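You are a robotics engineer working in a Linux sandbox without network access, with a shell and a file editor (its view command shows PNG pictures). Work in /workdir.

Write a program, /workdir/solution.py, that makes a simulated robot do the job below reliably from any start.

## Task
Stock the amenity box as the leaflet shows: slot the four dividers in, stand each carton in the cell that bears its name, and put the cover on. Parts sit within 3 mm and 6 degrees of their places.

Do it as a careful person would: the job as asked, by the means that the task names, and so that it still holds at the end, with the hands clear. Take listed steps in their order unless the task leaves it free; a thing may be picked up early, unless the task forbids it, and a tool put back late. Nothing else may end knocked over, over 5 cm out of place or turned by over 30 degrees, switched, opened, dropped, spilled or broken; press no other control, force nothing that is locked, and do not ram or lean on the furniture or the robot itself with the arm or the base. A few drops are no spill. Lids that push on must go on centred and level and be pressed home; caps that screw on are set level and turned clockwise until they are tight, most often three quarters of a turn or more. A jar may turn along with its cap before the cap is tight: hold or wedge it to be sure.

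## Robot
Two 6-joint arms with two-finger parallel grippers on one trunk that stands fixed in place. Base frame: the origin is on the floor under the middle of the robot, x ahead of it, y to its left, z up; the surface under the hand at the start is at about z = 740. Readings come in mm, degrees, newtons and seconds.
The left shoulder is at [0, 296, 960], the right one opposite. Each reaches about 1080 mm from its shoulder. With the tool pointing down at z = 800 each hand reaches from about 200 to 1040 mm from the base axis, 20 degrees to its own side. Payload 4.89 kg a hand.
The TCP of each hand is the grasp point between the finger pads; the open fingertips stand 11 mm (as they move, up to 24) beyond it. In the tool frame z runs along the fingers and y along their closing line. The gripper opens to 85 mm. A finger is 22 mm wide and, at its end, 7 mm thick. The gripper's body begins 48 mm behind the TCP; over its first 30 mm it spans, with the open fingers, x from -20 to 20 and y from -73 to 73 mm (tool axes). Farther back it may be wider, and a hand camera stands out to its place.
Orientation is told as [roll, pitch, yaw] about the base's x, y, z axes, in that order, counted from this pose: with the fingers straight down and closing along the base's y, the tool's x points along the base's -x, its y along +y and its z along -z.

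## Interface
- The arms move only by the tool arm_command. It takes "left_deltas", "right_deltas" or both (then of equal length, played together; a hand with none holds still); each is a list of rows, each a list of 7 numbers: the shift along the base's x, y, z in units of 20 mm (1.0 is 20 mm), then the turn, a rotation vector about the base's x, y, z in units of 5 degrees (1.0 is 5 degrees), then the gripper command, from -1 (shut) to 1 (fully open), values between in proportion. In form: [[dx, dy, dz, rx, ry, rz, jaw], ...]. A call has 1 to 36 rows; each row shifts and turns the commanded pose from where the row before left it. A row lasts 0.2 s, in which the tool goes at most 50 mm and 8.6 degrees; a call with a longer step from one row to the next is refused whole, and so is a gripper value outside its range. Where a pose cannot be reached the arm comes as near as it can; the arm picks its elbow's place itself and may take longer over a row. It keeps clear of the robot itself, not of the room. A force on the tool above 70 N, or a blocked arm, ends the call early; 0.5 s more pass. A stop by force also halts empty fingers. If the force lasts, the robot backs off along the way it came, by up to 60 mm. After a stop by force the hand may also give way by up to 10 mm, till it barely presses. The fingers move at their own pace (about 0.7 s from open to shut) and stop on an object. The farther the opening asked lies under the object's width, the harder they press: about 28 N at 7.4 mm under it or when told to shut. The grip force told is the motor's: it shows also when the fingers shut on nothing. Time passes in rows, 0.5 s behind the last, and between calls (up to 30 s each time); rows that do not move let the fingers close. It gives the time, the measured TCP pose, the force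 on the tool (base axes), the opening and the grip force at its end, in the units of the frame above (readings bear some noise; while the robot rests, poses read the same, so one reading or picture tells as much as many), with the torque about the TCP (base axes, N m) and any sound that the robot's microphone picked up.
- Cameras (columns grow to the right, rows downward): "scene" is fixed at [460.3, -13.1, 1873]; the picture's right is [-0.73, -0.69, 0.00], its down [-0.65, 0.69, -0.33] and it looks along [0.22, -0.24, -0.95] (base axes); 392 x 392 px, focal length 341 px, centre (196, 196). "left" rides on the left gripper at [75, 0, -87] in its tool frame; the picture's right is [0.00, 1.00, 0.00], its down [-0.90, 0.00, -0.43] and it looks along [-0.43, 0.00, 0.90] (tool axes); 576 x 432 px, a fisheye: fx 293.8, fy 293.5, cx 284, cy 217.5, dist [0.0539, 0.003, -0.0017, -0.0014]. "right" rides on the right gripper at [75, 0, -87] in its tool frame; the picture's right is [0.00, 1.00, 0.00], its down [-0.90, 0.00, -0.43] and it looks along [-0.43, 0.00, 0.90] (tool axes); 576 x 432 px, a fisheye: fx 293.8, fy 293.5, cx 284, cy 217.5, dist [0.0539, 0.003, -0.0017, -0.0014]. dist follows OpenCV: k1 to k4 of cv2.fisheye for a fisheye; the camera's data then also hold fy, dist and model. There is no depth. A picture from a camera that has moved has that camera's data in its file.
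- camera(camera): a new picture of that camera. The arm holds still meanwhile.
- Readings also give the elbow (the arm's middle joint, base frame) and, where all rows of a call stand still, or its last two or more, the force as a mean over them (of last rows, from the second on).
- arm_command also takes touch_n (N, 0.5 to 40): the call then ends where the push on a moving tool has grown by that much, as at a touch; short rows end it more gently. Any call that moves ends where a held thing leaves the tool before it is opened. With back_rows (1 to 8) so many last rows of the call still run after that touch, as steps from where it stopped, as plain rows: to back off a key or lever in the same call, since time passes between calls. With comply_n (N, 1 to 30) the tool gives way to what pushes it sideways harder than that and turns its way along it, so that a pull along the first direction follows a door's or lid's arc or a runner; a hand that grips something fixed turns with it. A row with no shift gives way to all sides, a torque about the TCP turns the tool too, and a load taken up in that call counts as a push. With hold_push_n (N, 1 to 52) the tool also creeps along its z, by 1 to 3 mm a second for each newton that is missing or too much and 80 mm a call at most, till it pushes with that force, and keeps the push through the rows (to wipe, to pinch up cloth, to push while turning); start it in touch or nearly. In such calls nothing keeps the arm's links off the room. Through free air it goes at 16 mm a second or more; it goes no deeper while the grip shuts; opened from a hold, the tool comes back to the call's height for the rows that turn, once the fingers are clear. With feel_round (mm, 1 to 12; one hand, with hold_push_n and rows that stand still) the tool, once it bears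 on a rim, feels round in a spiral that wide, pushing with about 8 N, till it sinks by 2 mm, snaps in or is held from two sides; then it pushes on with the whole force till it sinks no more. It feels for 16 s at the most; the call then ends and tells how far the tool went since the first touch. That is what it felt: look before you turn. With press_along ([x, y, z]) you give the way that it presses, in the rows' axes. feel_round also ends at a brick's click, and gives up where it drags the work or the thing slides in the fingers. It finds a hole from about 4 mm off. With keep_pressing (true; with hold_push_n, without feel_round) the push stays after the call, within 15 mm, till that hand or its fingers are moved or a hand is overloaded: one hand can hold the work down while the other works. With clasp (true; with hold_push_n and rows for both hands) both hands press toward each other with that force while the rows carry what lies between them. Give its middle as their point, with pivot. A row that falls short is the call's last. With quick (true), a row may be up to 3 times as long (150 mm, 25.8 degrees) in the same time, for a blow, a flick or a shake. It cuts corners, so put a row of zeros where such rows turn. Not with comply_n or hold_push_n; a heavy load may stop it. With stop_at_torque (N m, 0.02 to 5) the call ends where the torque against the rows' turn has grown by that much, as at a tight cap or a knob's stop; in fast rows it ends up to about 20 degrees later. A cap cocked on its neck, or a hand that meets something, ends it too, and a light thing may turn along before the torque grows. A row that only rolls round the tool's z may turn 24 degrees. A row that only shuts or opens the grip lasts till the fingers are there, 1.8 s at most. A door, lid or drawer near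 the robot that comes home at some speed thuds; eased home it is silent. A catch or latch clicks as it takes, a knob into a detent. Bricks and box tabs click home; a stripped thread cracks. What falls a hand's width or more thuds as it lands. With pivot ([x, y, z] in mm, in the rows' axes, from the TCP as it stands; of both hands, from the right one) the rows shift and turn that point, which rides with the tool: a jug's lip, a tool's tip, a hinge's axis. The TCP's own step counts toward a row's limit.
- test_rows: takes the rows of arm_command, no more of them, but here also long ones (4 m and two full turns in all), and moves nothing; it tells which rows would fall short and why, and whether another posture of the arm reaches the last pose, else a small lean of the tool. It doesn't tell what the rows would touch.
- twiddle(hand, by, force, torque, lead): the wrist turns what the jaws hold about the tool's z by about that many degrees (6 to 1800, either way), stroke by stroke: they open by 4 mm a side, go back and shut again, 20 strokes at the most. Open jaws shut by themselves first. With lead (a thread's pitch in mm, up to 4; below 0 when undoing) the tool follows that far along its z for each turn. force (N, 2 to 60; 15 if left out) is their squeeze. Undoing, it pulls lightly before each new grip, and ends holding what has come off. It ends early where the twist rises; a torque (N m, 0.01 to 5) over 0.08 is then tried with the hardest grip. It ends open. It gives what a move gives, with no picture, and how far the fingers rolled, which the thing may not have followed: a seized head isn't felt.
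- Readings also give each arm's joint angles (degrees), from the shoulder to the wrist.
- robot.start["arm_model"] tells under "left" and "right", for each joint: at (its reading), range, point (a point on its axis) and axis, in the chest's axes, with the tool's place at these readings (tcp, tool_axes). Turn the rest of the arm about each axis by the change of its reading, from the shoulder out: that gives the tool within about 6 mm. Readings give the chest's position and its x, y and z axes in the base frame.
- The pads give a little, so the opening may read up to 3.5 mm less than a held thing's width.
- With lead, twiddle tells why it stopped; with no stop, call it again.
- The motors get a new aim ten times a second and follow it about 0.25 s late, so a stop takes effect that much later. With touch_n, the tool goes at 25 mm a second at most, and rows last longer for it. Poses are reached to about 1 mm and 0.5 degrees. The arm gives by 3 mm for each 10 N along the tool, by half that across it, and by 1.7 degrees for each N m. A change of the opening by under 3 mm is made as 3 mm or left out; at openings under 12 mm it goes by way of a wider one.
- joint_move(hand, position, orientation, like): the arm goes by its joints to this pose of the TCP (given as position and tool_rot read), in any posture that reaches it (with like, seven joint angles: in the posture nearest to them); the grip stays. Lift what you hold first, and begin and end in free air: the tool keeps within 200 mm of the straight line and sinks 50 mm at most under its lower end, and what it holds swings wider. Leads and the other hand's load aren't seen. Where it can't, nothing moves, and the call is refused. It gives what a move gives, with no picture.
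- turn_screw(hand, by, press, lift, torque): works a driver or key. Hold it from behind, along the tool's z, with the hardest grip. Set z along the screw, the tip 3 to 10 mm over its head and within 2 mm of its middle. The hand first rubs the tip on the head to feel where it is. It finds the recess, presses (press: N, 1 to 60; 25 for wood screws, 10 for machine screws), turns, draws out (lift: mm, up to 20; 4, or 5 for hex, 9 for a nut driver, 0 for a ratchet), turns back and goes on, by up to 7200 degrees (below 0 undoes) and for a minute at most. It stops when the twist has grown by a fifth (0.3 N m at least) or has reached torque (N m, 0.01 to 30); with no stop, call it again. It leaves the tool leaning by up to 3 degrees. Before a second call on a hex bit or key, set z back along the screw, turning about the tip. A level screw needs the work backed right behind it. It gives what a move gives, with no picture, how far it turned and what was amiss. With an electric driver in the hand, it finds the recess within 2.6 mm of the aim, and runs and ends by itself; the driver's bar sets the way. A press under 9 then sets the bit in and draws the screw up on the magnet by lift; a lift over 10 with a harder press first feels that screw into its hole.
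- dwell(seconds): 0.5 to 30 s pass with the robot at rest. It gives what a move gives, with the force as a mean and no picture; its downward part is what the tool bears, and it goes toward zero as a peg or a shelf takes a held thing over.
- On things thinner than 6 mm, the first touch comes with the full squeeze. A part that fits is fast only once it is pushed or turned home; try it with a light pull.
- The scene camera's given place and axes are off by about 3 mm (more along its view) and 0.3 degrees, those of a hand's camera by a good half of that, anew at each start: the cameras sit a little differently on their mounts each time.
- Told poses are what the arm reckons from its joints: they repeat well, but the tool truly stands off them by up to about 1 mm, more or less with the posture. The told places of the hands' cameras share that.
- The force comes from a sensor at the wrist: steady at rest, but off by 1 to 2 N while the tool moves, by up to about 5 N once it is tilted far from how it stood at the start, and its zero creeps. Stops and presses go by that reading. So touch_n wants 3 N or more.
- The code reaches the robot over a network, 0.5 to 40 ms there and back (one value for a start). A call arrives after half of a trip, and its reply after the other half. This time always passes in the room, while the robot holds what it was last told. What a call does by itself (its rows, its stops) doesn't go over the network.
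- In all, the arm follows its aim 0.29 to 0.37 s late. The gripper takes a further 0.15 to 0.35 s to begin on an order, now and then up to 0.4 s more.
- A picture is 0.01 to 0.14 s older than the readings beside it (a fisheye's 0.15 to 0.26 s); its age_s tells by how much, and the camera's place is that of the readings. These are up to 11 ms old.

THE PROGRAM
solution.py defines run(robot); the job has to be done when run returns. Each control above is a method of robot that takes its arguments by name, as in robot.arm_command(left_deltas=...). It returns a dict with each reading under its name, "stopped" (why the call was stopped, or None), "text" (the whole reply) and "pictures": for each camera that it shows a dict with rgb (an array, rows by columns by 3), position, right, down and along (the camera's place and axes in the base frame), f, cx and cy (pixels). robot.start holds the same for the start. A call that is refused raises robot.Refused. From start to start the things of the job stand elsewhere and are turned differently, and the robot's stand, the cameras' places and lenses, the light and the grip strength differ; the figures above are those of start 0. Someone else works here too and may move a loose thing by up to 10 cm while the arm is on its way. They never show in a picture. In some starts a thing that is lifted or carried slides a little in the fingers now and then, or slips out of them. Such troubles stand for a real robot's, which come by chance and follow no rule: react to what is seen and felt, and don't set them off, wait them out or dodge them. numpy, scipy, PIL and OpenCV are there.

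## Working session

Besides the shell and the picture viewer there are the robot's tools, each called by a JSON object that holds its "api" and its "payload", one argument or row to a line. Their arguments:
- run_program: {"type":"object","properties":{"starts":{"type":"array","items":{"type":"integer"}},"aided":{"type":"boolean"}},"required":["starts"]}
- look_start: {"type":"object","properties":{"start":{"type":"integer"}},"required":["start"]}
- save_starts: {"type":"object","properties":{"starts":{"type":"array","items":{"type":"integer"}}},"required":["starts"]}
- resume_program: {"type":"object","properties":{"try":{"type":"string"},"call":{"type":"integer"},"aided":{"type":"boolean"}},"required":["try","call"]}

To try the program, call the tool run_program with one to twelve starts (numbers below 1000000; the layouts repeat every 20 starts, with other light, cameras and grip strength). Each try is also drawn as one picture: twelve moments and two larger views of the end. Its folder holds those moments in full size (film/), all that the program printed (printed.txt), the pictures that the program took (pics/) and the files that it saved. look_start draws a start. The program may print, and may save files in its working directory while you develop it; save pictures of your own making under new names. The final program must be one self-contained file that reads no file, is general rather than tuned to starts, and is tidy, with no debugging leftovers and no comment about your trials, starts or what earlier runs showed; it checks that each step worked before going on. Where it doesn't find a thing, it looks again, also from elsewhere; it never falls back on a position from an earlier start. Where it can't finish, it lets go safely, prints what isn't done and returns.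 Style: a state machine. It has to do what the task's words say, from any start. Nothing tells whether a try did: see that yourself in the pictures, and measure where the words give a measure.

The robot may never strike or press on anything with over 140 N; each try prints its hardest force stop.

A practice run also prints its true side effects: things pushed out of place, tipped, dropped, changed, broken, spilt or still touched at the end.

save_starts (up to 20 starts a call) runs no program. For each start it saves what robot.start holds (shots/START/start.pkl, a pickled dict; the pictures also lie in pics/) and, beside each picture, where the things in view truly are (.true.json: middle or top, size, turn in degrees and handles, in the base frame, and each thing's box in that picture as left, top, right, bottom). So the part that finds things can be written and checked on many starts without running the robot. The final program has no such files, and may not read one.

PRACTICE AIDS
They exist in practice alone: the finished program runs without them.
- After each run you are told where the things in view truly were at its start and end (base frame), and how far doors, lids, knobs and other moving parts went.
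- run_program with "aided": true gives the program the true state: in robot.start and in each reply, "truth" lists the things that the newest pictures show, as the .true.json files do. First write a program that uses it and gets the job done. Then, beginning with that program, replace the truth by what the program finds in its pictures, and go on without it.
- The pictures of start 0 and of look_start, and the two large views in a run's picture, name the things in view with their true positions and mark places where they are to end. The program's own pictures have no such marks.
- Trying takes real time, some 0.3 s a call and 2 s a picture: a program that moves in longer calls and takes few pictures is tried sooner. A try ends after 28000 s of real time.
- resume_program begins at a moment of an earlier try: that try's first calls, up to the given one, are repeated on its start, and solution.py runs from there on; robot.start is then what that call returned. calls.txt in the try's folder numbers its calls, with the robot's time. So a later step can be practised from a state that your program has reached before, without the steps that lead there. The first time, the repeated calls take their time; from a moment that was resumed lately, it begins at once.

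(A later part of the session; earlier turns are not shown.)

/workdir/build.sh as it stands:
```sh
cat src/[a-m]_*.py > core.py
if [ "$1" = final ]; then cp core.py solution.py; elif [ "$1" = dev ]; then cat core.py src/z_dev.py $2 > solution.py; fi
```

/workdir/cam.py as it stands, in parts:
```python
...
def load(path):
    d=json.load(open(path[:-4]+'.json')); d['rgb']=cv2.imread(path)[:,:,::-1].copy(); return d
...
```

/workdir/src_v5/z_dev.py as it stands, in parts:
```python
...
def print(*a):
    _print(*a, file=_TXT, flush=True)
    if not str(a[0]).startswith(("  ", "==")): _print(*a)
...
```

```bash
cd /workdir && n=$(grep -n 'on_choose cover' runs/034_start54/log.txt | head -1 | cut -d: -f1); tail -n +$n runs/034_start54/log.txt | grep -v -E '^  fit#' | cut -c1-210 | head -90
```

```text
== on_choose cover -> APPROACH
  plan (0.0, 'left', 0.0, 0.0, 0.0, 16.0, 10.0, 0.0, 180.0)
  r n26  -> 418.1 -500.7 1020.1 0.0 -0.1 0.5 F[0.0, 1.4, -0.7] T[-0.19, 0.02, -0.01] w85.3 g0.1 t539.5 
  l n17  -> 491.0 149.3 859.6 2.6 0.0 0.2 F[-0.1, -0.3, 0.5] T[0.05, 0.02, -0.02] w42.0 g0.1 t543.6 
  truth [([707.0, 87.0, 755.0], 105.0, 0), ([491.0, 149.0, 771.0], -88.0, 0)]
  look 77
  plan (0.0, 'left', 0.0, 0.0, 0.0, 16.0, 10.0, 0.0, 180.0)
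  l n4  -> 492.5 149.4 832.5 2.5 0.0 0.2 F[0.2, -0.3, 1.0] T[0.08, 0.06, -0.01] w42.0 g0.0 t545.4 
  truth [([707.0, 87.0, 755.0], 105.0, 0), ([491.0, 149.0, 771.0], -88.0, 0)]
  look 78
== on_approach cover -> GRASP
  l n1  -> 492.5 149.5 832.5 2.0 0.0 0.2 F[-0.5, -0.1, 1.2] T[0.04, -0.04, 0.0] w42.0 g0.1 t546.6 
  l n12 {'touch_n': 6.0} -> 492.7 149.3 809.1 2.0 0.0 0.2 F[-0.1, -0.3, 0.5] T[0.06, 0.01, 0.01] w42.0 g0.1 t549.7 
  l n4  -> 492.2 149.6 809.1 2.0 0.0 0.2 F[-0.4, -0.3, 0.8] T[-0.01, 0.0, -0.1] w22.0 g39.6 t551.8 
  l n7  -> 491.9 149.4 862.0 2.0 0.0 0.2 F[0.2, -0.6, -2.6] T[0.12, 0.05, -0.01] w22.0 g39.6 t553.8 
== on_grasp cover -> CARRY
  l n12  -> 741.5 95.5 862.3 14.6 0.1 -0.1 F[-0.4, -0.4, -2.1] T[0.04, -0.05, 0.0] w22.0 g39.8 t556.9 
  truth [([707.0, 87.0, 755.0], 105.0, 0), ([740.0, 95.0, 824.0], -75.0, 0)]
  look 79
  held True at 740.3 95.0 811.4 14.7 0.4 -0.2 d [-1.3, -0.1, -1.0, -0.1, 0.3, 0.1]
== on_carry cover -> INSERT
  l n2  -> 708.8 86.8 859.2 14.7 -0.2 0.4 F[0.4, -0.7, -2.7] T[0.11, 0.06, 0.01] w22.0 g40.3 t558.3 
  l n2  -> 708.0 87.2 859.2 14.7 -0.2 0.4 F[-0.7, 0.2, -2.4] T[-0.01, -0.08, -0.01] w22.0 g39.6 t559.4 
  l n32 {'touch_n': 5.0} -> 708.7 87.1 844.7 14.7 -0.2 0.7 F[-0.3, -0.8, -1.1] T[0.25, -0.05, 0.0] w22.0 g40.6 t562.6 STOP
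  l n4  -> 708.5 87.0 864.2 14.7 -0.1 0.4 F[-1.0, -0.5, -1.6] T[0.1, -0.13, -0.01] w22.0 g39.7 t564.1 
== on_insert cover -> CARRY
  l n5  -> 742.2 96.1 864.6 14.7 -0.2 0.4 F[-0.2, -0.8, -1.7] T[0.13, -0.03, 0.0] w22.0 g39.6 t565.8 
  truth [([707.0, 87.0, 755.0], 105.0, 0), ([735.0, 95.0, 826.0], -71.0, 2)]
  look 80
  held True at 735.9 95.9 813.5 19.2 -1.9 1.0 d [-5.8, 1.3, -1.1, 0.7, -1.6, 4.5]
== on_carry cover -> INSERT
  l n1  -> 715.7 88.1 860.3 10.2 1.8 -0.4 F[-0.2, -0.3, -2.0] T[0.07, -0.05, 0.0] w22.0 g40.5 t567.0 
  l n32 {'touch_n': 5.0} -> 715.2 87.7 816.4 10.2 1.8 -0.6 F[-0.4, 0.7, -0.8] T[-0.15, -0.07, -0.04] w21.5 g40.2 t574.0 STOP
== on_insert cover -> RELEASE
  l n4  -> 715.2 87.8 816.5 10.2 1.8 -0.5 F[0.1, 0.5, 0.5] T[-0.06, 0.03, -0.01] w24.9 g0.3 t575.7 
  l n10  -> 715.2 87.7 856.5 10.2 1.8 -0.5 F[0.3, 0.8, 0.3] T[-0.12, 0.07, -0.03] w24.9 g0.2 t578.4 
== on_release cover -> CHECK
  truth [([707.0, 87.0, 755.0], 105.0, 0), ([707.0, 86.0, 778.0], -75.0, 0)]
  look 81
  judge cover False [0.4, 0.7, 0.0, 0.0, 0.0] at 707.4 86.1 767.5 -165.2 0.0 0.0
== on_check cover -> CHOOSE
== on_choose cover -> APPROACH
  plan (0.0, 'left', 0.0, 0.0, 0.0, 16.0, 10.0, 180.0, 0.0)
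  l n4  -> 707.4 86.1 868.4 14.9 -0.1 0.1 F[-0.4, -0.3, 0.3] T[0.06, -0.02, 0.0] w42.0 g0.1 t580.0 
  truth [([707.0, 87.0, 755.0], 105.0, 0), ([707.0, 86.0, 778.0], -75.0, 0)]
  look 82
  plan (0.0, 'left', 0.0, 0.0, 0.0, 16.0, 10.0, 180.0, 0.0)
  l n4  -> 707.9 85.4 840.8 14.9 0.1 0.2 F[-0.6, -1.1, 0.5] T[0.16, -0.05, -0.01] w42.0 g0.0 t581.5 
  truth [([707.0, 87.0, 755.0], 105.0, 0), ([707.0, 86.0, 778.0], -75.0, 0)]
  look 83
== on_approach cover -> GRASP
  l n1  -> 707.9 85.4 840.9 14.9 0.1 0.2 F[-0.7, -0.9, 0.6] T[0.14, -0.07, 0.0] w42.0 g0.0 t582.5 
  l n12 {'touch_n': 6.0} -> 707.4 85.6 817.3 14.9 0.1 0.2 F[0.8, -0.1, 1.1] T[0.04, 0.14, 0.0] w42.0 g0.0 t585.6 
  l n4  -> 707.3 85.7 817.3 14.9 0.1 0.3 F[0.7, 0.3, 0.9] T[-0.1, -0.01, -0.03] w22.0 g40.0 t587.7 
  l n6  -> 707.6 86.1 863.7 14.9 0.1 0.2 F[-0.5, -0.3, -2.4] T[0.05, -0.04, -0.01] w22.0 g39.7 t589.6 
== on_grasp cover -> SET_DOWN
  l n10  -> 492.0 150.7 863.2 2.2 0.0 0.2 F[-0.4, 0.3, -2.5] T[-0.01, -0.03, 0.02] w22.0 g39.9 t592.3 
  l n30 {'touch_n': 5.0} -> 492.9 149.8 810.0 2.2 0.0 0.2 F[-0.2, -0.1, -1.9] T[-0.09, -0.05, -0.04] w22.0 g39.7 t598.8 STOP
  l n4  -> 492.9 149.9 810.0 2.2 0.0 0.2 F[-0.3, 0.2, 0.5] T[-0.01, -0.02, -0.01] w42.0 g0.0 t601.1 
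  l n5  -> 492.2 150.2 850.0 2.2 0.0 0.2 F[-0.5, -0.2, 1.2] T[0.04, -0.03, -0.02] w42.0 g0.0 t602.8 
== on_set_down cover -> CHOOSE
== on_choose shoe sponge carton -> CHECK
  l n14  -> 419.3 500.0 1019.9 0.2 0.0 0.1 F[0.1, -0.1, 0.7] T[0.06, 0.03, 0.0] w42.0 g0.2 t606.2 
  r n23  -> 700.5 -38.3 836.0 -75.2 -0.7 0.2 F[-0.8, 0.9, -0.3] T[-0.12, -0.11, 0.01] w85.3 g0.1 t611.5 
  truth [([707.0, 87.0, 755.0], 105.0, 0), ([702.0, -39.0, 764.0], -75.0, 0)]
  look 84
  judge shoe sponge carton True [0.2, 0.8, 0.0, 0.2, 0.0] at 701.6 -39.2 764.5 104.9 0.0 0.0
== on_check shoe sponge carton -> CHOOSE
== on_choose cotton buds carton -> CHECK
  r n5  -> 737.0 -28.2 836.4 -75.7 0.7 0.4 F[-1.0, 1.2, -0.3] T[-0.16, -0.13, 0.01] w85.3 g0.1 t613.4 
  truth [([707.0, 87.0, 755.0], 105.0, 0), ([738.0, -29.0, 764.0], 105.0, 0)]
  look 85
  judge cotton buds carton True [1.4, 0.2, 0.0, 0.3, 0.0] at 738.1 -28.1 764.5 104.3 0.0 0.0
== on_check cotton buds carton -> CHOOSE
== on_choose shower cap carton -> CHECK
  r n5  -> 773.7 -18.6 835.7 -75.1 0.0 0.3 F[-1.2, 0.8, -0.4] T[-0.1, -0.17, 0.01] w85.3 g0.0 t615.2 
  truth [([707.0, 87.0, 755.0], 105.0, 0), ([775.0, -20.0, 764.0], 105.0, 0)]
  look 86
  judge shower cap carton True [0.7, 1.2, 0.0, 0.3, 0.0] at 775.1 -19.4 764.5 105.0 0.0 0.0
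== on_check shower cap carton -> CHOOSE
== on_choose comb carton -> CHECK
  r n8  -> 670.8 77.6 836.2 -75.1 0.0 0.3 F[-0.4, 0.9, -0.5] T[-0.12, -0.05, -0.01] w85.3 g0.0 t617.7 
  truth [([707.0, 87.0, 755.0], 105.0, 0), ([671.0, 77.0, 764.0], -75.0, 0)]
  look 87
  judge comb carton True [0.1, 0.8, 0.0, 0.2, 0.0] at 670.8 77.1 764.5 104.6 0.0 0.0
== on_check comb carton -> CHOOSE
== on_choose dental kit carton -> CHECK
  r n5  -> 706.3 87.9 834.9 -75.1 0.9 0.2 F[-0.7, 1.0, -0.2] T[-0.15, -0.08, 0.0] w85.3 g0.0 t619.6 
  truth [([707.0, 87.0, 755.0], 105.0, 0), ([707.0, 88.0, 764.0], -76.0, 0), ([745.0, 96.0, 764.0], 105.0, 0), ([713.0, 213.0, 764.0], -75.0, 0)]
  look 88
```

```bash
cd /workdir && grep -E 'judge|plan' runs/034_start56/log.txt | cut -c1-150 | uniq; grep -A1 -E 'look' runs/034_start56/log.txt | head -0; grep -B12 -E 'judge (shower|cotton)' runs/034_start56/log.txt | grep truth | cut -c1-200
```

```text
  plan (0.0, 'left', -70.0, 0.0, 0.0, 10.0, 7.0, 0.0, 0.0)
  judge first long divider True [0.0, 0.2, 0.0, 0.0, 0.0] at 780.2 85.4 758.5 -77.1 0.0 0.0
  plan (0.0, 'left', -70.0, 0.0, 0.0, 10.0, 7.0, 0.0, 0.0)
  judge second long divider True [0.0, 0.4, 0.0, 0.1, 0.0] at 743.2 77.8 758.5 -77.0 0.0 0.0
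  plan (0.0, 'left', 0.0, 0.0, 0.0, 10.0, 7.0, 0.0, 0.0)
  judge first short divider True [0.0, 0.2, 0.0, 0.3, 0.0] at 741.2 165.8 758.5 13.2 0.0 0.0
  plan (0.0, 'left', 0.0, 0.0, 0.0, 10.0, 7.0, 0.0, 0.0)
  judge second short divider True [0.0, 0.3, 0.0, 0.3, 0.0] at 779.9 -2.7 758.5 13.6 0.0 0.0
  plan (0.0, 'left', 0.0, 0.0, 0.0, 10.0, 7.0, 180.0, 180.0)
  judge shoe sponge carton True [0.5, 0.6, 0.0, 0.5, 0.0] at 768.9 207.9 764.5 -77.4 0.0 0.0
  plan (0.0, 'right', 16.0, 0.0, 0.0, 10.0, 7.0, 0.0, 0.0)
  judge cotton buds carton False [442.0, 194.7, 7.5, 49.1, 0.0] at 643.3 -273.6 757.0 54.0 0.0 0.0
  plan (0.0, 'right', 0.0, -8.0, 0.0, 10.0, 7.0, 0.0, 180.0)
  judge cotton buds carton True [1.9, 0.1, 0.0, 0.3, 0.0] at 732.7 196.8 764.5 -76.6 0.0 0.0
  plan (0.0, 'right', 0.0, 0.0, 0.0, 10.0, 7.0, 0.0, 180.0)
  judge shower cap carton True [1.2, 1.0, 0.0, 0.1, 0.0] at 695.8 188.8 764.5 -77.0 0.0 0.0
  plan (0.0, 'right', 0.0, 0.0, 0.0, 10.0, 7.0, 180.0, 180.0)
  judge comb carton True [0.3, 0.8, 0.0, 0.1, 0.0] at 796.4 90.6 764.5 -76.9 0.0 0.0
  plan (0.0, 'right', 0.0, 0.0, 0.0, 10.0, 7.0, 180.0, 180.0)
  judge dental kit carton True [0.1, 0.4, 0.0, 0.2, 0.0] at 760.1 81.7 764.5 -76.7 0.0 0.0
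  plan (0.0, 'right', 0.0, 0.0, 0.0, 10.0, 7.0, 180.0, 180.0)
  judge dental kit carton True [0.2, 0.9, 0.0, 0.0, 0.0] at 722.8 73.0 764.5 -76.8 0.0 0.0
  plan (0.0, 'right', 0.0, 0.0, 0.0, 10.0, 7.0, 180.0, 180.0)
  judge hand cream carton True [0.8, 1.3, 0.0, 0.2, 0.0] at 824.2 -25.4 764.5 -77.0 0.0 0.0
  plan (0.0, 'right', 0.0, 0.0, 0.0, 10.0, 7.0, 0.0, 0.0)
  judge ear plugs carton True [1.4, 0.0, 0.0, 0.3, 0.0] at 786.9 -33.6 764.5 -77.1 0.0 0.0
  plan (0.0, 'right', 0.0, 0.0, 0.0, 10.0, 7.0, 180.0, 180.0)
  judge sewing kit carton True [1.2, 0.8, 0.0, 0.2, 0.0] at 750.1 -42.5 764.5 -77.1 0.0 0.0
  judge sewing kit carton True [1.2, 0.9, 0.0, 0.3, 0.0] at 750.1 -42.4 764.5 -77.2 0.0 0.0
  judge shoe sponge carton True [0.7, 0.6, 0.0, 0.5, 0.0] at 768.7 208.1 764.5 -77.3 0.0 0.0
  judge cotton buds carton True [1.5, 0.2, 0.0, 0.2, 0.0] at 732.4 197.1 764.5 -76.7 0.0 0.0
  judge shower cap carton True [1.1, 1.0, 0.0, 0.1, 0.0] at 695.8 189.0 764.5 -77.0 0.0 0.0
  judge comb carton True [0.2, 0.8, 0.0, 0.1, 0.0] at 796.3 90.4 764.5 -76.8 0.0 0.0
  judge dental kit carton True [0.1, 0.3, 0.0, 0.1, 0.0] at 760.1 81.6 764.5 -76.7 0.0 0.0
  judge dental kit carton True [0.2, 1.0, 0.0, 0.0, 0.0] at 722.8 73.4 764.5 -76.9 0.0 0.0
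  judge hand cream carton True [0.9, 1.4, 0.0, 0.2, 0.0] at 824.3 -25.7 764.5 -77.0 0.0 0.0
  judge ear plugs carton True [1.2, 0.1, 0.0, 0.2, 0.0] at 787.0 -33.6 764.5 -77.0 0.0 0.0
  plan (0.0, 'left', 0.0, 0.0, 0.0, 16.0, 10.0, 0.0, 0.0)
  judge cover True [0.1, 0.2, 0.0, 0.0, 0.0] at 760.3 81.2 767.5 13.2 0.0 0.0
  truth [([760.0, 82.0, 755.0], -77.0, 0), ([644.0, -274.0, 757.0], 54.0, 0)]
  truth [([760.0, 82.0, 755.0], -77.0, 0), ([733.0, 197.0, 764.0], 103.0, 0)]
  truth [([760.0, 82.0, 755.0], -77.0, 0), ([696.0, 189.0, 764.0], -77.0, 0)]
  truth [([760.0, 82.0, 755.0], -77.0, 0), ([733.0, 197.0, 764.0], 103.0, 0)]
  truth [([760.0, 82.0, 755.0], -77.0, 0), ([696.0, 189.0, 764.0], -77.0, 0)]
```

```bash
cd /workdir && ls start0/pics shots/0/pics; python - <<'E'
import json
T=json.load(open('shots/0/pics/'+[f for f in __import__('os').listdir('shots/0/pics') if 'scene' in f and 'true' in f][0]))
T=T.get('things',T) if isinstance(T,dict) else T
for t in T[:4]: print(t)
E
```

```text
shots/0/pics:
000_left.json
000_left.png
000_left.true.json
000_right.json
000_right.png
000_right.true.json
000_scene.json
000_scene.png
000_scene.true.json

start0/pics:
000_left.json
000_left.png
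000_right.json
000_right.png
000_scene.json
000_scene.png
{'name': 'amenity box', 'centre': [786.0, -70.0, 755.0], 'size': [335.0, 137.0, 30.0], 'yaw': -89.0, 'tilt': 0, 'foot_top_z': [740.0, 769.0], 'box': [86, 183, 185, 272]}
{'name': 'long divider', 'centre': [727.0, 268.0, 756.0], 'size': [311.0, 5.0, 22.0], 'yaw': -15.0, 'tilt': 0, 'foot_top_z': [745.0, 767.0], 'box': [46, 276, 86, 353]}
{'name': 'short divider', 'centre': [706.0, 187.0, 756.0], 'size': [113.0, 5.0, 22.0], 'yaw': -15.0, 'tilt': 0, 'foot_top_z': [745.0, 767.0], 'box': [84, 288, 103, 322]}
{'name': 'long divider', 'centre': [716.0, 228.0, 756.0], 'size': [311.0, 5.0, 22.0], 'yaw': -15.0, 'tilt': 0, 'foot_top_z': [745.0, 767.0], 'box': [59, 269, 100, 347]}
```

View /workdir/runs/034_start54/film.png

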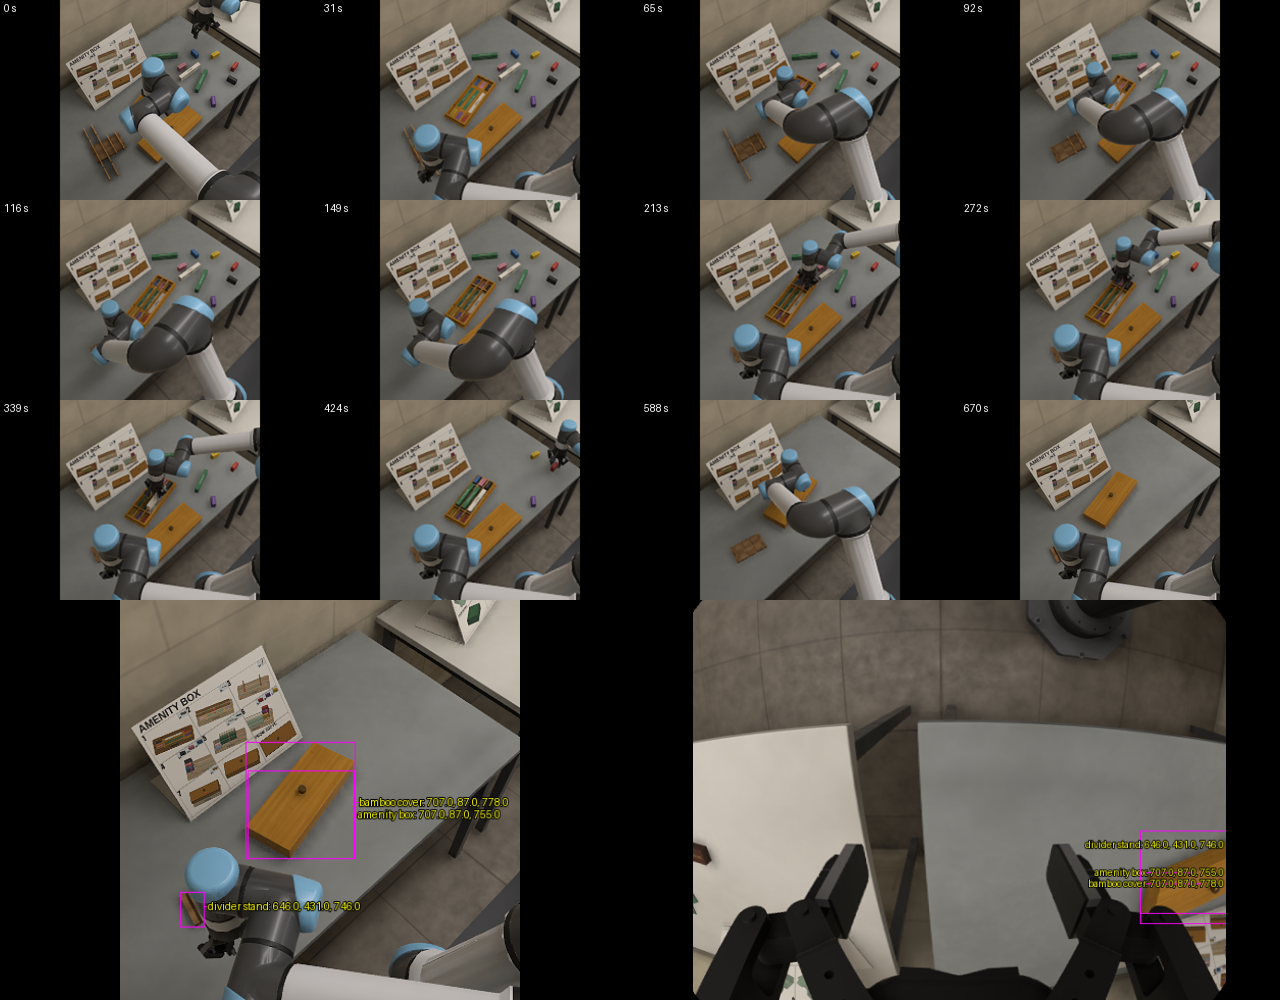

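```bash
cd /workdir && cat mkdrop.sh drop.py; for d in runs/0{14,17,18,19,2,3}*; do [ -f $d/log.txt ] && grep -H -B3 -E '^== on_(carry|grasp|slot|insert|regrip) .*DROPPED' $d/log.txt | grep -E 'DROPPED' | cut -c6-90; done | grep -v -E '^0(19|20|21|22|23|27|28|30|31|32)'
```

```text
# usage: mkdrop.sh "drop indices" "keep indices" "shares" "rolls"
sed -e "s/PARTS_PLACEHOLDER/[$1]/; s/KEEP_PLACEHOLDER/[$2]/; s/SHARES_PLACEHOLDER/[$3]/; s/ROLLS_PLACEHOLDER/[$4]/" drop.py > v/drop_now.py; sh build.sh dev v/drop_now.py


# ---- practice harness: let go of parts on purpose to exercise the recovery
_DROP = dict(parts=PARTS_PLACEHOLDER)
_done = set()
_c0 = Job.on_carry
def _carry(self):
    part, arm = self.part, self.arm
    k = self.scene.parts.index(part)
    if k in _done or k not in _DROP["parts"]:
        return _c0(self)
    _done.add(k)
    rng = np.random.default_rng(int(abs(self.robot.start["left_position"][0]) * 1000 + self.scene.box.pose[0, 3]) + k)
    goal = self.hand_at(at_height(part.show, part.hover))
    share = rng.choice(SHARES_PLACEHOLDER)
    legs = between(arm.aim, goal, 5.0, 2.0)
    spot = legs[int(share * (len(legs) - 1))]
    roll = rng.choice(ROLLS_PLACEHOLDER) if part is not self.scene.cover else 0
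    self.travel(arm, raised(spot, 15.0 if roll else 0.0) @ pose(roll=roll))
    arm.set_opening(self.grasp.width + 30)
    print(f"== test_drop {part.name} share {share} roll {roll} -> DROPPED")
    return State.DROPPED
Job.on_carry = _carry
_ch0 = Job.on_choose
def _choose(self):
    for k, p in enumerate(self.scene.parts):
        if k not in KEEP_PLACEHOLDER: p.seated = True; p.doubted = False
    return _ch0(self)
Job.on_choose = _choose
_fi0 = Job.on_finish
def _finish(self):
    if self.part is not None and not self.part.seated:
        print(f"== test_skip {self.part.name} -> FAILED")
        self.part.seated = True
        return State.CHOOSE
    return _fi0(self)
Job.on_finish = _finish
_ob0 = Scene.over_box
MAX_TRIES = 5
014_start6/log.txt:== on_carry second short divider -> DROPPED
014_start7/log.txt:== on_carry second short divider -> DROPPED
014_start7/log.txt:== on_carry shoe sponge carton -> DROPPED
017_start22/log.txt:== on_carry second long divider -> DROPPED
017_start28/log.txt:== on_carry dental kit carton -> DROPPED
024_start22/log.txt:== on_grasp cover -> DROPPED
024_start22/log.txt:== on_grasp cover -> DROPPED
024_start32/log.txt:== on_grasp shoe sponge carton -> DROPPED
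024_start32/log.txt:== on_grasp cover -> DROPPED
026_start48/log.txt:== on_grasp first long divider -> DROPPED
029_start52/log.txt:== on_carry cotton buds carton -> DROPPED
034_start54/log.txt:== on_carry cotton buds carton -> DROPPED
```

```bash
cd /workdir && sh mkdrop.sh "1,2,5,7,10" "0,1,2,3,4,5,6,7,8,9,10,11,12,13" "0.1,0.3,0.5,0.65,0.8,0.9,1.0" "0,0,6,-6" && python -c "import solution" && rm -f log.txt
```

```text
(no output)
```

{"api": "run_program", "payload": {
  "starts": [65,66,67,68,69,70,71,72,73,74],
  "aided": true
}}

```text
start 65: the program ran to its end; ended at 1024 s after 517 calls; force stops 0; side effects: none; picture: runs/035_start65/film.png
truly, at the start (base frame, mm): amenity box middle [739.0, 92.0, 755.0], turned -93.0 degrees; long divider middle [778.0, 515.0, 756.0], turned 3.0 degrees; short divider middle [782.0, 431.0, 756.0], turned 3.0 degrees; long divider middle [780.0, 473.0, 756.0], turned 3.0 degrees; short divider middle [784.0, 389.0, 756.0], turned 3.0 degrees; shower cap carton middle [869.0, 12.0, 757.0], turned -164.0 degrees; cotton buds carton middle [577.0, -324.0, 757.0], turned -78.0 degrees; shoe sponge carton middle [560.0, -435.0, 757.0], turned 60.0 degrees; dental kit carton middle [738.0, -405.0, 757.0], turned 53.0 degrees; dental kit carton middle [881.0, -224.0, 757.0], turned 82.0 degrees; comb carton middle [742.0, -244.0, 757.0], turned -170.0 degrees; sewing kit carton middle [504.0, -309.0, 757.0], turned -148.0 degrees; ear plugs carton middle [594.0, -203.0, 757.0], turned -43.0 degrees; hand cream carton middle [484.0, -116.0, 757.0], turned -72.0 degrees; bamboo cover middle [535.0, 171.0, 771.0], turned -90.0 degrees
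truly, at the end (base frame, mm): amenity box middle [738.0, 90.0, 755.0], turned -92.0 degrees; bamboo cover middle [738.0, 90.0, 778.0], turned -92.0 degrees
The box is stocked and covered.

start 66: the program ran to its end; ended at 2285 s after 1063 calls; force stops 1, the hardest at 70 N; side effects: none; picture: runs/035_start66/film.png
truly, at the start (base frame, mm): amenity box middle [759.0, 74.0, 755.0], turned 102.0 degrees; long divider middle [754.0, 466.0, 756.0], turned -9.0 degrees; short divider middle [740.0, 383.0, 756.0], turned -9.0 degrees; long divider middle [747.0, 424.0, 756.0], turned -9.0 degrees; short divider middle [733.0, 341.0, 756.0], turned -9.0 degrees; shower cap carton middle [662.0, -397.0, 757.0], turned 125.0 degrees; cotton buds carton middle [522.0, -452.0, 757.0], turned -111.0 degrees; shoe sponge carton middle [512.0, -304.0, 757.0], turned 21.0 degrees; dental kit carton middle [968.0, -210.0, 757.0], turned -104.0 degrees; dental kit carton middle [748.0, -190.0, 757.0], turned 47.0 degrees; comb carton middle [754.0, -387.0, 757.0], turned -69.0 degrees; sewing kit carton middle [595.0, -138.0, 757.0], turned -164.0 degrees; ear plugs carton middle [600.0, -326.0, 757.0], turned -78.0 degrees; hand cream carton middle [604.0, -205.0, 757.0], turned 39.0 degrees; bamboo cover middle [543.0, 89.0, 771.0], turned -89.0 degrees; divider stand middle [743.0, 404.0, 746.0], turned -99.0 degrees
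truly, at the end (base frame, mm): amenity box middle [766.0, 78.0, 755.0], turned 101.0 degrees; long divider middle [784.0, 81.0, 758.0], turned -79.0 degrees; short divider middle [749.0, 162.0, 758.0], turned 11.0 degrees; long divider middle [748.0, 73.0, 758.0], turned -79.0 degrees; short divider middle [786.0, -7.0, 773.0], turned 11.0 degrees; shower cap carton middle [662.0, -397.0, 757.0], turned 125.0 degrees; cotton buds carton middle [728.0, -181.0, 757.0], turned -134.0 degrees; shoe sponge carton middle [514.0, -305.0, 757.0], turned 21.0 degrees; dental kit carton middle [945.0, -197.0, 757.0], turned -102.0 degrees; dental kit carton middle [766.0, 73.0, 764.0], turned 102.0 degrees; comb carton middle [754.0, -389.0, 757.0], turned -68.0 degrees; sewing kit carton middle [781.0, 203.0, 764.0], turned 102.0 degrees; ear plugs carton middle [742.0, 196.0, 764.0], turned -79.0 degrees; hand cream carton middle [705.0, 189.0, 764.0], turned -79.0 degrees; bamboo cover middle [543.0, 90.0, 771.0], turned -89.0 degrees; divider stand middle [744.0, 402.0, 746.0], turned -100.0 degrees
solution.py:591: RuntimeWarning: Mean of empty slice.
  return float(np.concatenate(shares).mean())
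  ret = ret.dtype.type(ret / rcount)
The box is stocked and covered.

start 67: the program ran to its end; ended at 961 s after 444 calls; force stops 0; side effects: none; picture: runs/035_start67/film.png
truly, at the start (base frame, mm): amenity box middle [603.0, 128.0, 755.0], turned -97.0 degrees; long divider middle [563.0, 514.0, 756.0], turned -7.0 degrees; short divider middle [553.0, 430.0, 756.0], turned -7.0 degrees; long divider middle [558.0, 472.0, 756.0], turned -7.0 degrees; short divider middle [548.0, 389.0, 756.0], turned -7.0 degrees; shower cap carton middle [363.0, -161.0, 757.0], turned 149.0 degrees; cotton buds carton middle [505.0, -216.0, 757.0], turned -59.0 degrees; shoe sponge carton middle [615.0, -396.0, 757.0], turned 89.0 degrees; dental kit carton middle [752.0, -267.0, 757.0], turned -75.0 degrees; dental kit carton middle [640.0, -181.0, 757.0], turned -89.0 degrees; comb carton middle [582.0, -166.0, 757.0], turned -95.0 degrees; sewing kit carton middle [394.0, -324.0, 757.0], turned 72.0 degrees; ear plugs carton middle [532.0, -335.0, 757.0], turned 24.0 degrees; hand cream carton middle [440.0, -212.0, 757.0], turned -76.0 degrees; bamboo cover middle [393.0, 86.0, 771.0], turned -93.0 degrees; divider stand middle [555.0, 451.0, 746.0], turned -97.0 degrees
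truly, at the end (base frame, mm): amenity box middle [601.0, 126.0, 755.0], turned -97.0 degrees; bamboo cover middle [601.0, 126.0, 778.0], turned -97.0 degrees; divider stand middle [555.0, 451.0, 746.0], turned -97.0 degrees
The box is stocked and covered.

start 68: the program ran to its end; ended at 858 s after 421 calls; force stops 0; side effects: none; picture: runs/035_start68/film.png
truly, at the start (base frame, mm): amenity box middle [707.0, -63.0, 755.0], turned 82.0 degrees; long divider middle [744.0, 307.0, 756.0], turned -2.0 degrees; short divider middle [741.0, 223.0, 756.0], turned -2.0 degrees; long divider middle [743.0, 265.0, 756.0], turned -2.0 degrees; short divider middle [740.0, 181.0, 756.0], turned -2.0 degrees; shower cap carton middle [463.0, -284.0, 757.0], turned -101.0 degrees; cotton buds carton middle [554.0, -285.0, 757.0], turned -104.0 degrees; shoe sponge carton middle [558.0, -397.0, 757.0], turned 146.0 degrees; dental kit carton middle [707.0, -393.0, 757.0], turned -2.0 degrees; dental kit carton middle [796.0, -309.0, 757.0], turned 167.0 degrees; comb carton middle [680.0, -533.0, 757.0], turned 23.0 degrees; sewing kit carton middle [556.0, -475.0, 757.0], turned 149.0 degrees; ear plugs carton middle [653.0, -309.0, 757.0], turned 74.0 degrees; hand cream carton middle [446.0, -451.0, 757.0], turned -81.0 degrees; bamboo cover middle [514.0, -24.0, 771.0], turned -94.0 degrees; divider stand middle [742.0, 244.0, 746.0], turned -92.0 degrees
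truly, at the end (base frame, mm): amenity box middle [705.0, -64.0, 755.0], turned 82.0 degrees; long divider middle [723.0, -67.0, 758.0], turned -98.0 degrees; short divider middle [717.0, 21.0, 758.0], turned -8.0 degrees; long divider middle [687.0, -62.0, 758.0], turned 82.0 degrees; short divider middle [694.0, -150.0, 758.0], turned 172.0 degrees; cotton buds carton middle [688.0, -184.0, 764.0], turned -97.0 degrees; dental kit carton middle [706.0, -63.0, 764.0], turned 82.0 degrees; dental kit carton middle [743.0, -69.0, 764.0], turned -97.0 degrees; ear plugs carton middle [721.0, 55.0, 764.0], turned 83.0 degrees; bamboo cover middle [704.0, -64.0, 778.0], turned -98.0 degrees
The box is stocked and covered.

start 69: the program ran to its end; ended at 855 s after 417 calls; force stops 0; side effects: none; picture: runs/035_start69/film.png
truly, at the start (base frame, mm): amenity box middle [633.0, 8.0, 755.0], turned -88.0 degrees; long divider middle [583.0, 364.0, 756.0], turned -3.0 degrees; short divider middle [578.0, 280.0, 756.0], turned -3.0 degrees; long divider middle [581.0, 322.0, 756.0], turned -3.0 degrees; short divider middle [576.0, 238.0, 756.0], turned -3.0 degrees; shower cap carton middle [467.0, -331.0, 757.0], turned -72.0 degrees; cotton buds carton middle [383.0, -314.0, 757.0], turned 153.0 degrees; shoe sponge carton middle [421.0, -423.0, 757.0], turned 31.0 degrees; dental kit carton middle [543.0, -282.0, 757.0], turned -89.0 degrees; dental kit carton middle [685.0, -349.0, 757.0], turned -69.0 degrees; comb carton middle [599.0, -281.0, 757.0], turned -85.0 degrees; sewing kit carton middle [538.0, -456.0, 757.0], turned 160.0 degrees; ear plugs carton middle [507.0, -151.0, 757.0], turned -102.0 degrees; hand cream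 carton middle [423.0, -484.0, 757.0], turned 168.0 degrees; bamboo cover middle [395.0, -16.0, 771.0], turned -87.0 degrees; divider stand middle [579.0, 301.0, 746.0], turned -93.0 degrees
truly, at the end (base frame, mm): amenity box middle [631.0, 10.0, 755.0], turned -88.0 degrees; long divider middle [612.0, 10.0, 758.0], turned -88.0 degrees; short divider middle [634.0, -76.0, 758.0], turned 2.0 degrees; long divider middle [649.0, 10.0, 758.0], turned -88.0 degrees; dental kit carton middle [593.0, 9.0, 764.0], turned -88.0 degrees; dental kit carton middle [630.0, 10.0, 764.0], turned -88.0 degrees; comb carton middle [668.0, 11.0, 764.0], turned -88.0 degrees; sewing kit carton middle [597.0, -112.0, 764.0], turned 92.0 degrees; ear plugs carton middle [635.0, -111.0, 764.0], turned -88.0 degrees; hand cream carton middle [672.0, -109.0, 764.0], turned 92.0 degrees; bamboo cover middle [629.0, 10.0, 778.0], turned -88.0 degrees; divider stand middle [579.0, 301.0, 746.0], turned -93.0 degrees
The box is stocked and covered.

start 70: the program ran to its end; ended at 914 s after 471 calls; force stops 0; side effects: none; picture: runs/035_start70/film.png
truly, at the start (base frame, mm): amenity box middle [695.0, 51.0, 755.0], turned -85.0 degrees; long divider middle [585.0, 442.0, 756.0], turned -28.0 degrees; short divider middle [545.0, 368.0, 756.0], turned -28.0 degrees; long divider middle [565.0, 405.0, 756.0], turned -28.0 degrees; short divider middle [525.0, 331.0, 756.0], turned -28.0 degrees; shower cap carton middle [554.0, -102.0, 757.0], turned -81.0 degrees; cotton buds carton middle [443.0, -172.0, 757.0], turned 167.0 degrees; shoe sponge carton middle [467.0, -476.0, 757.0], turned -156.0 degrees; dental kit carton middle [872.0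, -232.0, 757.0], turned -138.0 degrees; dental kit carton middle [770.0, -222.0, 757.0], turned -89.0 degrees; comb carton middle [464.0, -240.0, 757.0], turned 18.0 degrees; sewing kit carton middle [572.0, -327.0, 757.0], turned -117.0 degrees; ear plugs carton middle [606.0, -171.0, 757.0], turned 20.0 degrees; hand cream carton middle [388.0, -326.0, 757.0], turned -142.0 degrees; bamboo cover middle [450.0, 39.0, 771.0], turned -92.0 degrees; divider stand middle [555.0, 386.0, 746.0], turned -118.0 degrees
truly, at the end (base frame, mm): amenity box middle [693.0, 53.0, 755.0], turned -85.0 degrees; long divider middle [675.0, 51.0, 758.0], turned -85.0 degrees; short divider middle [702.0, -33.0, 758.0], turned 6.0 degrees; long divider middle [712.0, 54.0, 758.0], turned -85.0 degrees; short divider middle [686.0, 139.0, 758.0], turned 5.0 degrees; shower cap carton middle [644.0, 170.0, 764.0], turned -85.0 degrees; dental kit carton middle [693.0, 53.0, 764.0], turned -85.0 degrees; dental kit carton middle [655.0, 49.0, 764.0], turned -85.0 degrees; comb carton middle [731.0, 56.0, 764.0], turned -85.0 degrees; sewing kit carton middle [667.0, -72.0, 764.0], turned -85.0 degrees; ear plugs carton middle [704.0, -67.0, 764.0], turned -85.0 degrees; bamboo cover middle [692.0, 53.0, 778.0], turned -85.0 degrees; divider stand middle [553.0, 383.0, 746.0], turned -118.0 degrees
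The box is stocked and covered.

start 71: the program ran to its end; ended at 1088 s after 529 calls; force stops 0; side effects: none; picture: runs/035_start71/film.png
truly, at the start (base frame, mm): amenity box middle [641.0, -18.0, 755.0], turned -91.0 degrees; long divider middle [696.0, 361.0, 756.0], turned -10.0 degrees; short divider middle [681.0, 279.0, 756.0], turned -10.0 degrees; long divider middle [688.0, 320.0, 756.0], turned -10.0 degrees; short divider middle [673.0, 237.0, 756.0], turned -10.0 degrees; shower cap carton middle [515.0, -284.0, 757.0], turned -65.0 degrees; cotton buds carton middle [499.0, -523.0, 757.0], turned 90.0 degrees; shoe sponge carton middle [568.0, -519.0, 757.0], turned -5.0 degrees; dental kit carton middle [698.0, -309.0, 757.0], turned 85.0 degrees; dental kit carton middle [780.0, -379.0, 757.0], turned 98.0 degrees; comb carton middle [637.0, -336.0, 757.0], turned -100.0 degrees; sewing kit carton middle [428.0, -330.0, 757.0], turned -92.0 degrees; ear plugs carton middle [756.0, -190.0, 757.0], turned 117.0 degrees; hand cream carton middle [546.0, -425.0, 757.0], turned -98.0 degrees; bamboo cover middle [466.0, -60.0, 771.0], turned -91.0 degrees; leaflet middle [904.0, 32.0, 873.0], turned -87.0 degrees
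truly, at the end (base frame, mm): amenity box middle [638.0, -16.0, 755.0], turned -91.0 degrees; long divider middle [619.0, -15.0, 758.0], turned -91.0 degrees; short divider middle [637.0, -102.0, 758.0], turned -1.0 degrees; long divider middle [656.0, -16.0, 758.0], turned -91.0 degrees; short divider middle [639.0, 71.0, 758.0], turned -1.0 degrees; shower cap carton middle [601.0, 106.0, 764.0], turned -91.0 degrees; cotton buds carton middle [639.0, 104.0, 764.0], turned 88.0 degrees; shoe sponge carton middle [677.0, 105.0, 764.0], turned -92.0 degrees; comb carton middle [676.0, -16.0, 764.0], turned -90.0 degrees; sewing kit carton middle [599.0, -136.0, 764.0], turned -90.0 degrees; bamboo cover middle [638.0, -16.0, 778.0], turned -91.0 degrees; divider stand middle [685.0, 299.0, 746.0], turned -100.0 degrees
The box is stocked and covered.

start 72: the program ran to its end; ended at 972 s after 466 calls; force stops 0; side effects: none; picture: runs/035_start72/film.png
truly, at the start (base frame, mm): amenity box middle [773.0, -7.0, 755.0], turned -89.0 degrees; long divider middle [752.0, 387.0, 756.0], turned 7.0 degrees; short divider middle [763.0, 304.0, 756.0], turned 7.0 degrees; long divider middle [758.0, 346.0, 756.0], turned 7.0 degrees; short divider middle [768.0, 262.0, 756.0], turned 7.0 degrees; shower cap carton middle [647.0, -521.0, 757.0], turned -34.0 degrees; cotton buds carton middle [893.0, -143.0, 757.0], turned 114.0 degrees; shoe sponge carton middle [648.0, -376.0, 757.0], turned -75.0 degrees; dental kit carton middle [732.0, -291.0, 757.0], turned -89.0 degrees; dental kit carton middle [1018.0, -324.0, 757.0], turned -114.0 degrees; comb carton middle [844.0, -331.0, 757.0], turned -100.0 degrees; sewing kit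 carton middle [776.0, -462.0, 757.0], turned -19.0 degrees; ear plugs carton middle [919.0, -287.0, 757.0], turned 89.0 degrees; hand cream carton middle [597.0, -277.0, 757.0], turned -158.0 degrees; bamboo cover middle [597.0, -2.0, 771.0], turned -88.0 degrees; divider stand middle [760.0, 325.0, 746.0], turned -83.0 degrees
truly, at the end (base frame, mm): amenity box middle [771.0, -8.0, 755.0], turned -89.0 degrees; long divider middle [753.0, -8.0, 758.0], turned -88.0 degrees; short divider middle [774.0, -95.0, 758.0], turned 1.0 degrees; long divider middle [790.0, -8.0, 758.0], turned 92.0 degrees; short divider middle [769.0, 79.0, 758.0], turned -179.0 degrees; shower cap carton middle [731.0, 112.0, 764.0], turned -88.0 degrees; cotton buds carton middle [768.0, 113.0, 764.0], turned 92.0 degrees; shoe sponge carton middle [806.0, 114.0, 764.0], turned -88.0 degrees; dental kit carton middle [770.0, -8.0, 764.0], turned -88.0 degrees; dental kit carton middle [735.0, -10.0, 764.0], turned -89.0 degrees; comb carton middle [809.0, -7.0, 764.0], turned -88.0 degrees; sewing kit carton middle [737.0, -129.0, 764.0], turned -88.0 degrees; ear plugs carton middle [773.0, -128.0, 764.0], turned 91.0 degrees; hand cream carton middle [812.0, -128.0, 764.0], turned -89.0 degrees; bamboo cover middle [771.0, -8.0, 778.0], turned -88.0 degrees
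The box is stocked and covered.

start 73: the program ran to its end; ended at 1005 s after 479 calls; force stops 0; side effects: none; picture: runs/035_start73/film.png
truly, at the start (base frame, mm): amenity box middle [706.0, -46.0, 755.0], turned -92.0 degrees; long divider middle [732.0, 300.0, 756.0], turned -2.0 degrees; short divider middle [729.0, 216.0, 756.0], turned -2.0 degrees; long divider middle [731.0, 258.0, 756.0], turned -2.0 degrees; short divider middle [728.0, 174.0, 756.0], turned -2.0 degrees; shower cap carton middle [545.0, -489.0, 757.0], turned -109.0 degrees; cotton buds carton middle [427.0, -289.0, 757.0], turned -52.0 degrees; shoe sponge carton middle [841.0, -201.0, 757.0], turned 66.0 degrees; dental kit carton middle [612.0, -344.0, 757.0], turned -87.0 degrees; dental kit carton middle [892.0, -328.0, 757.0], turned -28.0 degrees; comb carton middle [751.0, -389.0, 757.0], turned -67.0 degrees; sewing kit carton middle [496.0, -240.0, 757.0], turned 173.0 degrees; ear plugs carton middle [612.0, -514.0, 757.0], turned -2.0 degrees; hand cream carton middle [477.0, -368.0, 757.0], turned -146.0 degrees; bamboo cover middle [503.0, -22.0, 771.0], turned -93.0 degrees; divider stand middle [730.0, 237.0, 746.0], turned -92.0 degrees
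truly, at the end (base frame, mm): amenity box middle [704.0, -48.0, 755.0], turned -92.0 degrees; long divider middle [686.0, -48.0, 758.0], turned 88.0 degrees; short divider middle [702.0, -135.0, 758.0], turned -2.0 degrees; long divider middle [723.0, -49.0, 758.0], turned 88.0 degrees; short divider middle [708.0, 39.0, 758.0], turned -2.0 degrees; shower cap carton middle [671.0, 74.0, 764.0], turned -92.0 degrees; cotton buds carton middle [709.0, 72.0, 764.0], turned -92.0 degrees; shoe sponge carton middle [747.0, 71.0, 764.0], turned 88.0 degrees; dental kit carton middle [705.0, -48.0, 764.0], turned -92.0 degrees; dental kit carton middle [666.0, -47.0, 764.0], turned -92.0 degrees; comb carton middle [742.0, -49.0, 764.0], turned 87.0 degrees; sewing kit carton middle [662.0, -168.0, 764.0], turned -92.0 degrees; ear plugs carton middle [700.0, -170.0, 764.0], turned 88.0 degrees; hand cream carton middle [737.0, -170.0, 764.0], turned -93.0 degrees; bamboo cover middle [704.0, -49.0, 778.0], turned -92.0 degrees
The box is stocked and covered.

start 74: the program ran to its end; ended at 955 s after 475 calls; force stops 0; side effects: none; picture: runs/035_start74/film.png
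truly, at the start (base frame, mm): amenity box middle [709.0, 85.0, 755.0], turned 105.0 degrees; long divider middle [658.0, 493.0, 756.0], turned -11.0 degrees; short divider middle [641.0, 410.0, 756.0], turned -11.0 degrees; long divider middle [650.0, 452.0, 756.0], turned -11.0 degrees; short divider middle [633.0, 369.0, 756.0], turned -11.0 degrees; shower cap carton middle [772.0, -338.0, 757.0], turned 171.0 degrees; cotton buds carton middle [752.0, -203.0, 757.0], turned 82.0 degrees; shoe sponge carton middle [484.0, -341.0, 757.0], turned 9.0 degrees; dental kit carton middle [603.0, -209.0, 757.0], turned -68.0 degrees; dental kit carton middle [885.0, -188.0, 757.0], turned -126.0 degrees; comb carton middle [696.0, -210.0, 757.0], turned -92.0 degrees; sewing kit carton middle [678.0, -421.0, 757.0], turned -99.0 degrees; ear plugs carton middle [462.0, -149.0, 757.0], turned -43.0 degrees; hand cream carton middle [537.0, -433.0, 757.0], turned 98.0 degrees; bamboo cover middle [491.0, 149.0, 771.0], turned -88.0 degrees; divider stand middle [646.0, 431.0, 746.0], turned -101.0 degrees
truly, at the end (base frame, mm): amenity box middle [708.0, 87.0, 755.0], turned 105.0 degrees; short divider middle [657.0, 276.0, 742.0], turned 7.0 degrees; bamboo cover middle [708.0, 87.0, 778.0], turned -75.0 degrees; divider stand middle [646.0, 431.0, 746.0], turned -101.0 degrees
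The box is stocked and covered.
```

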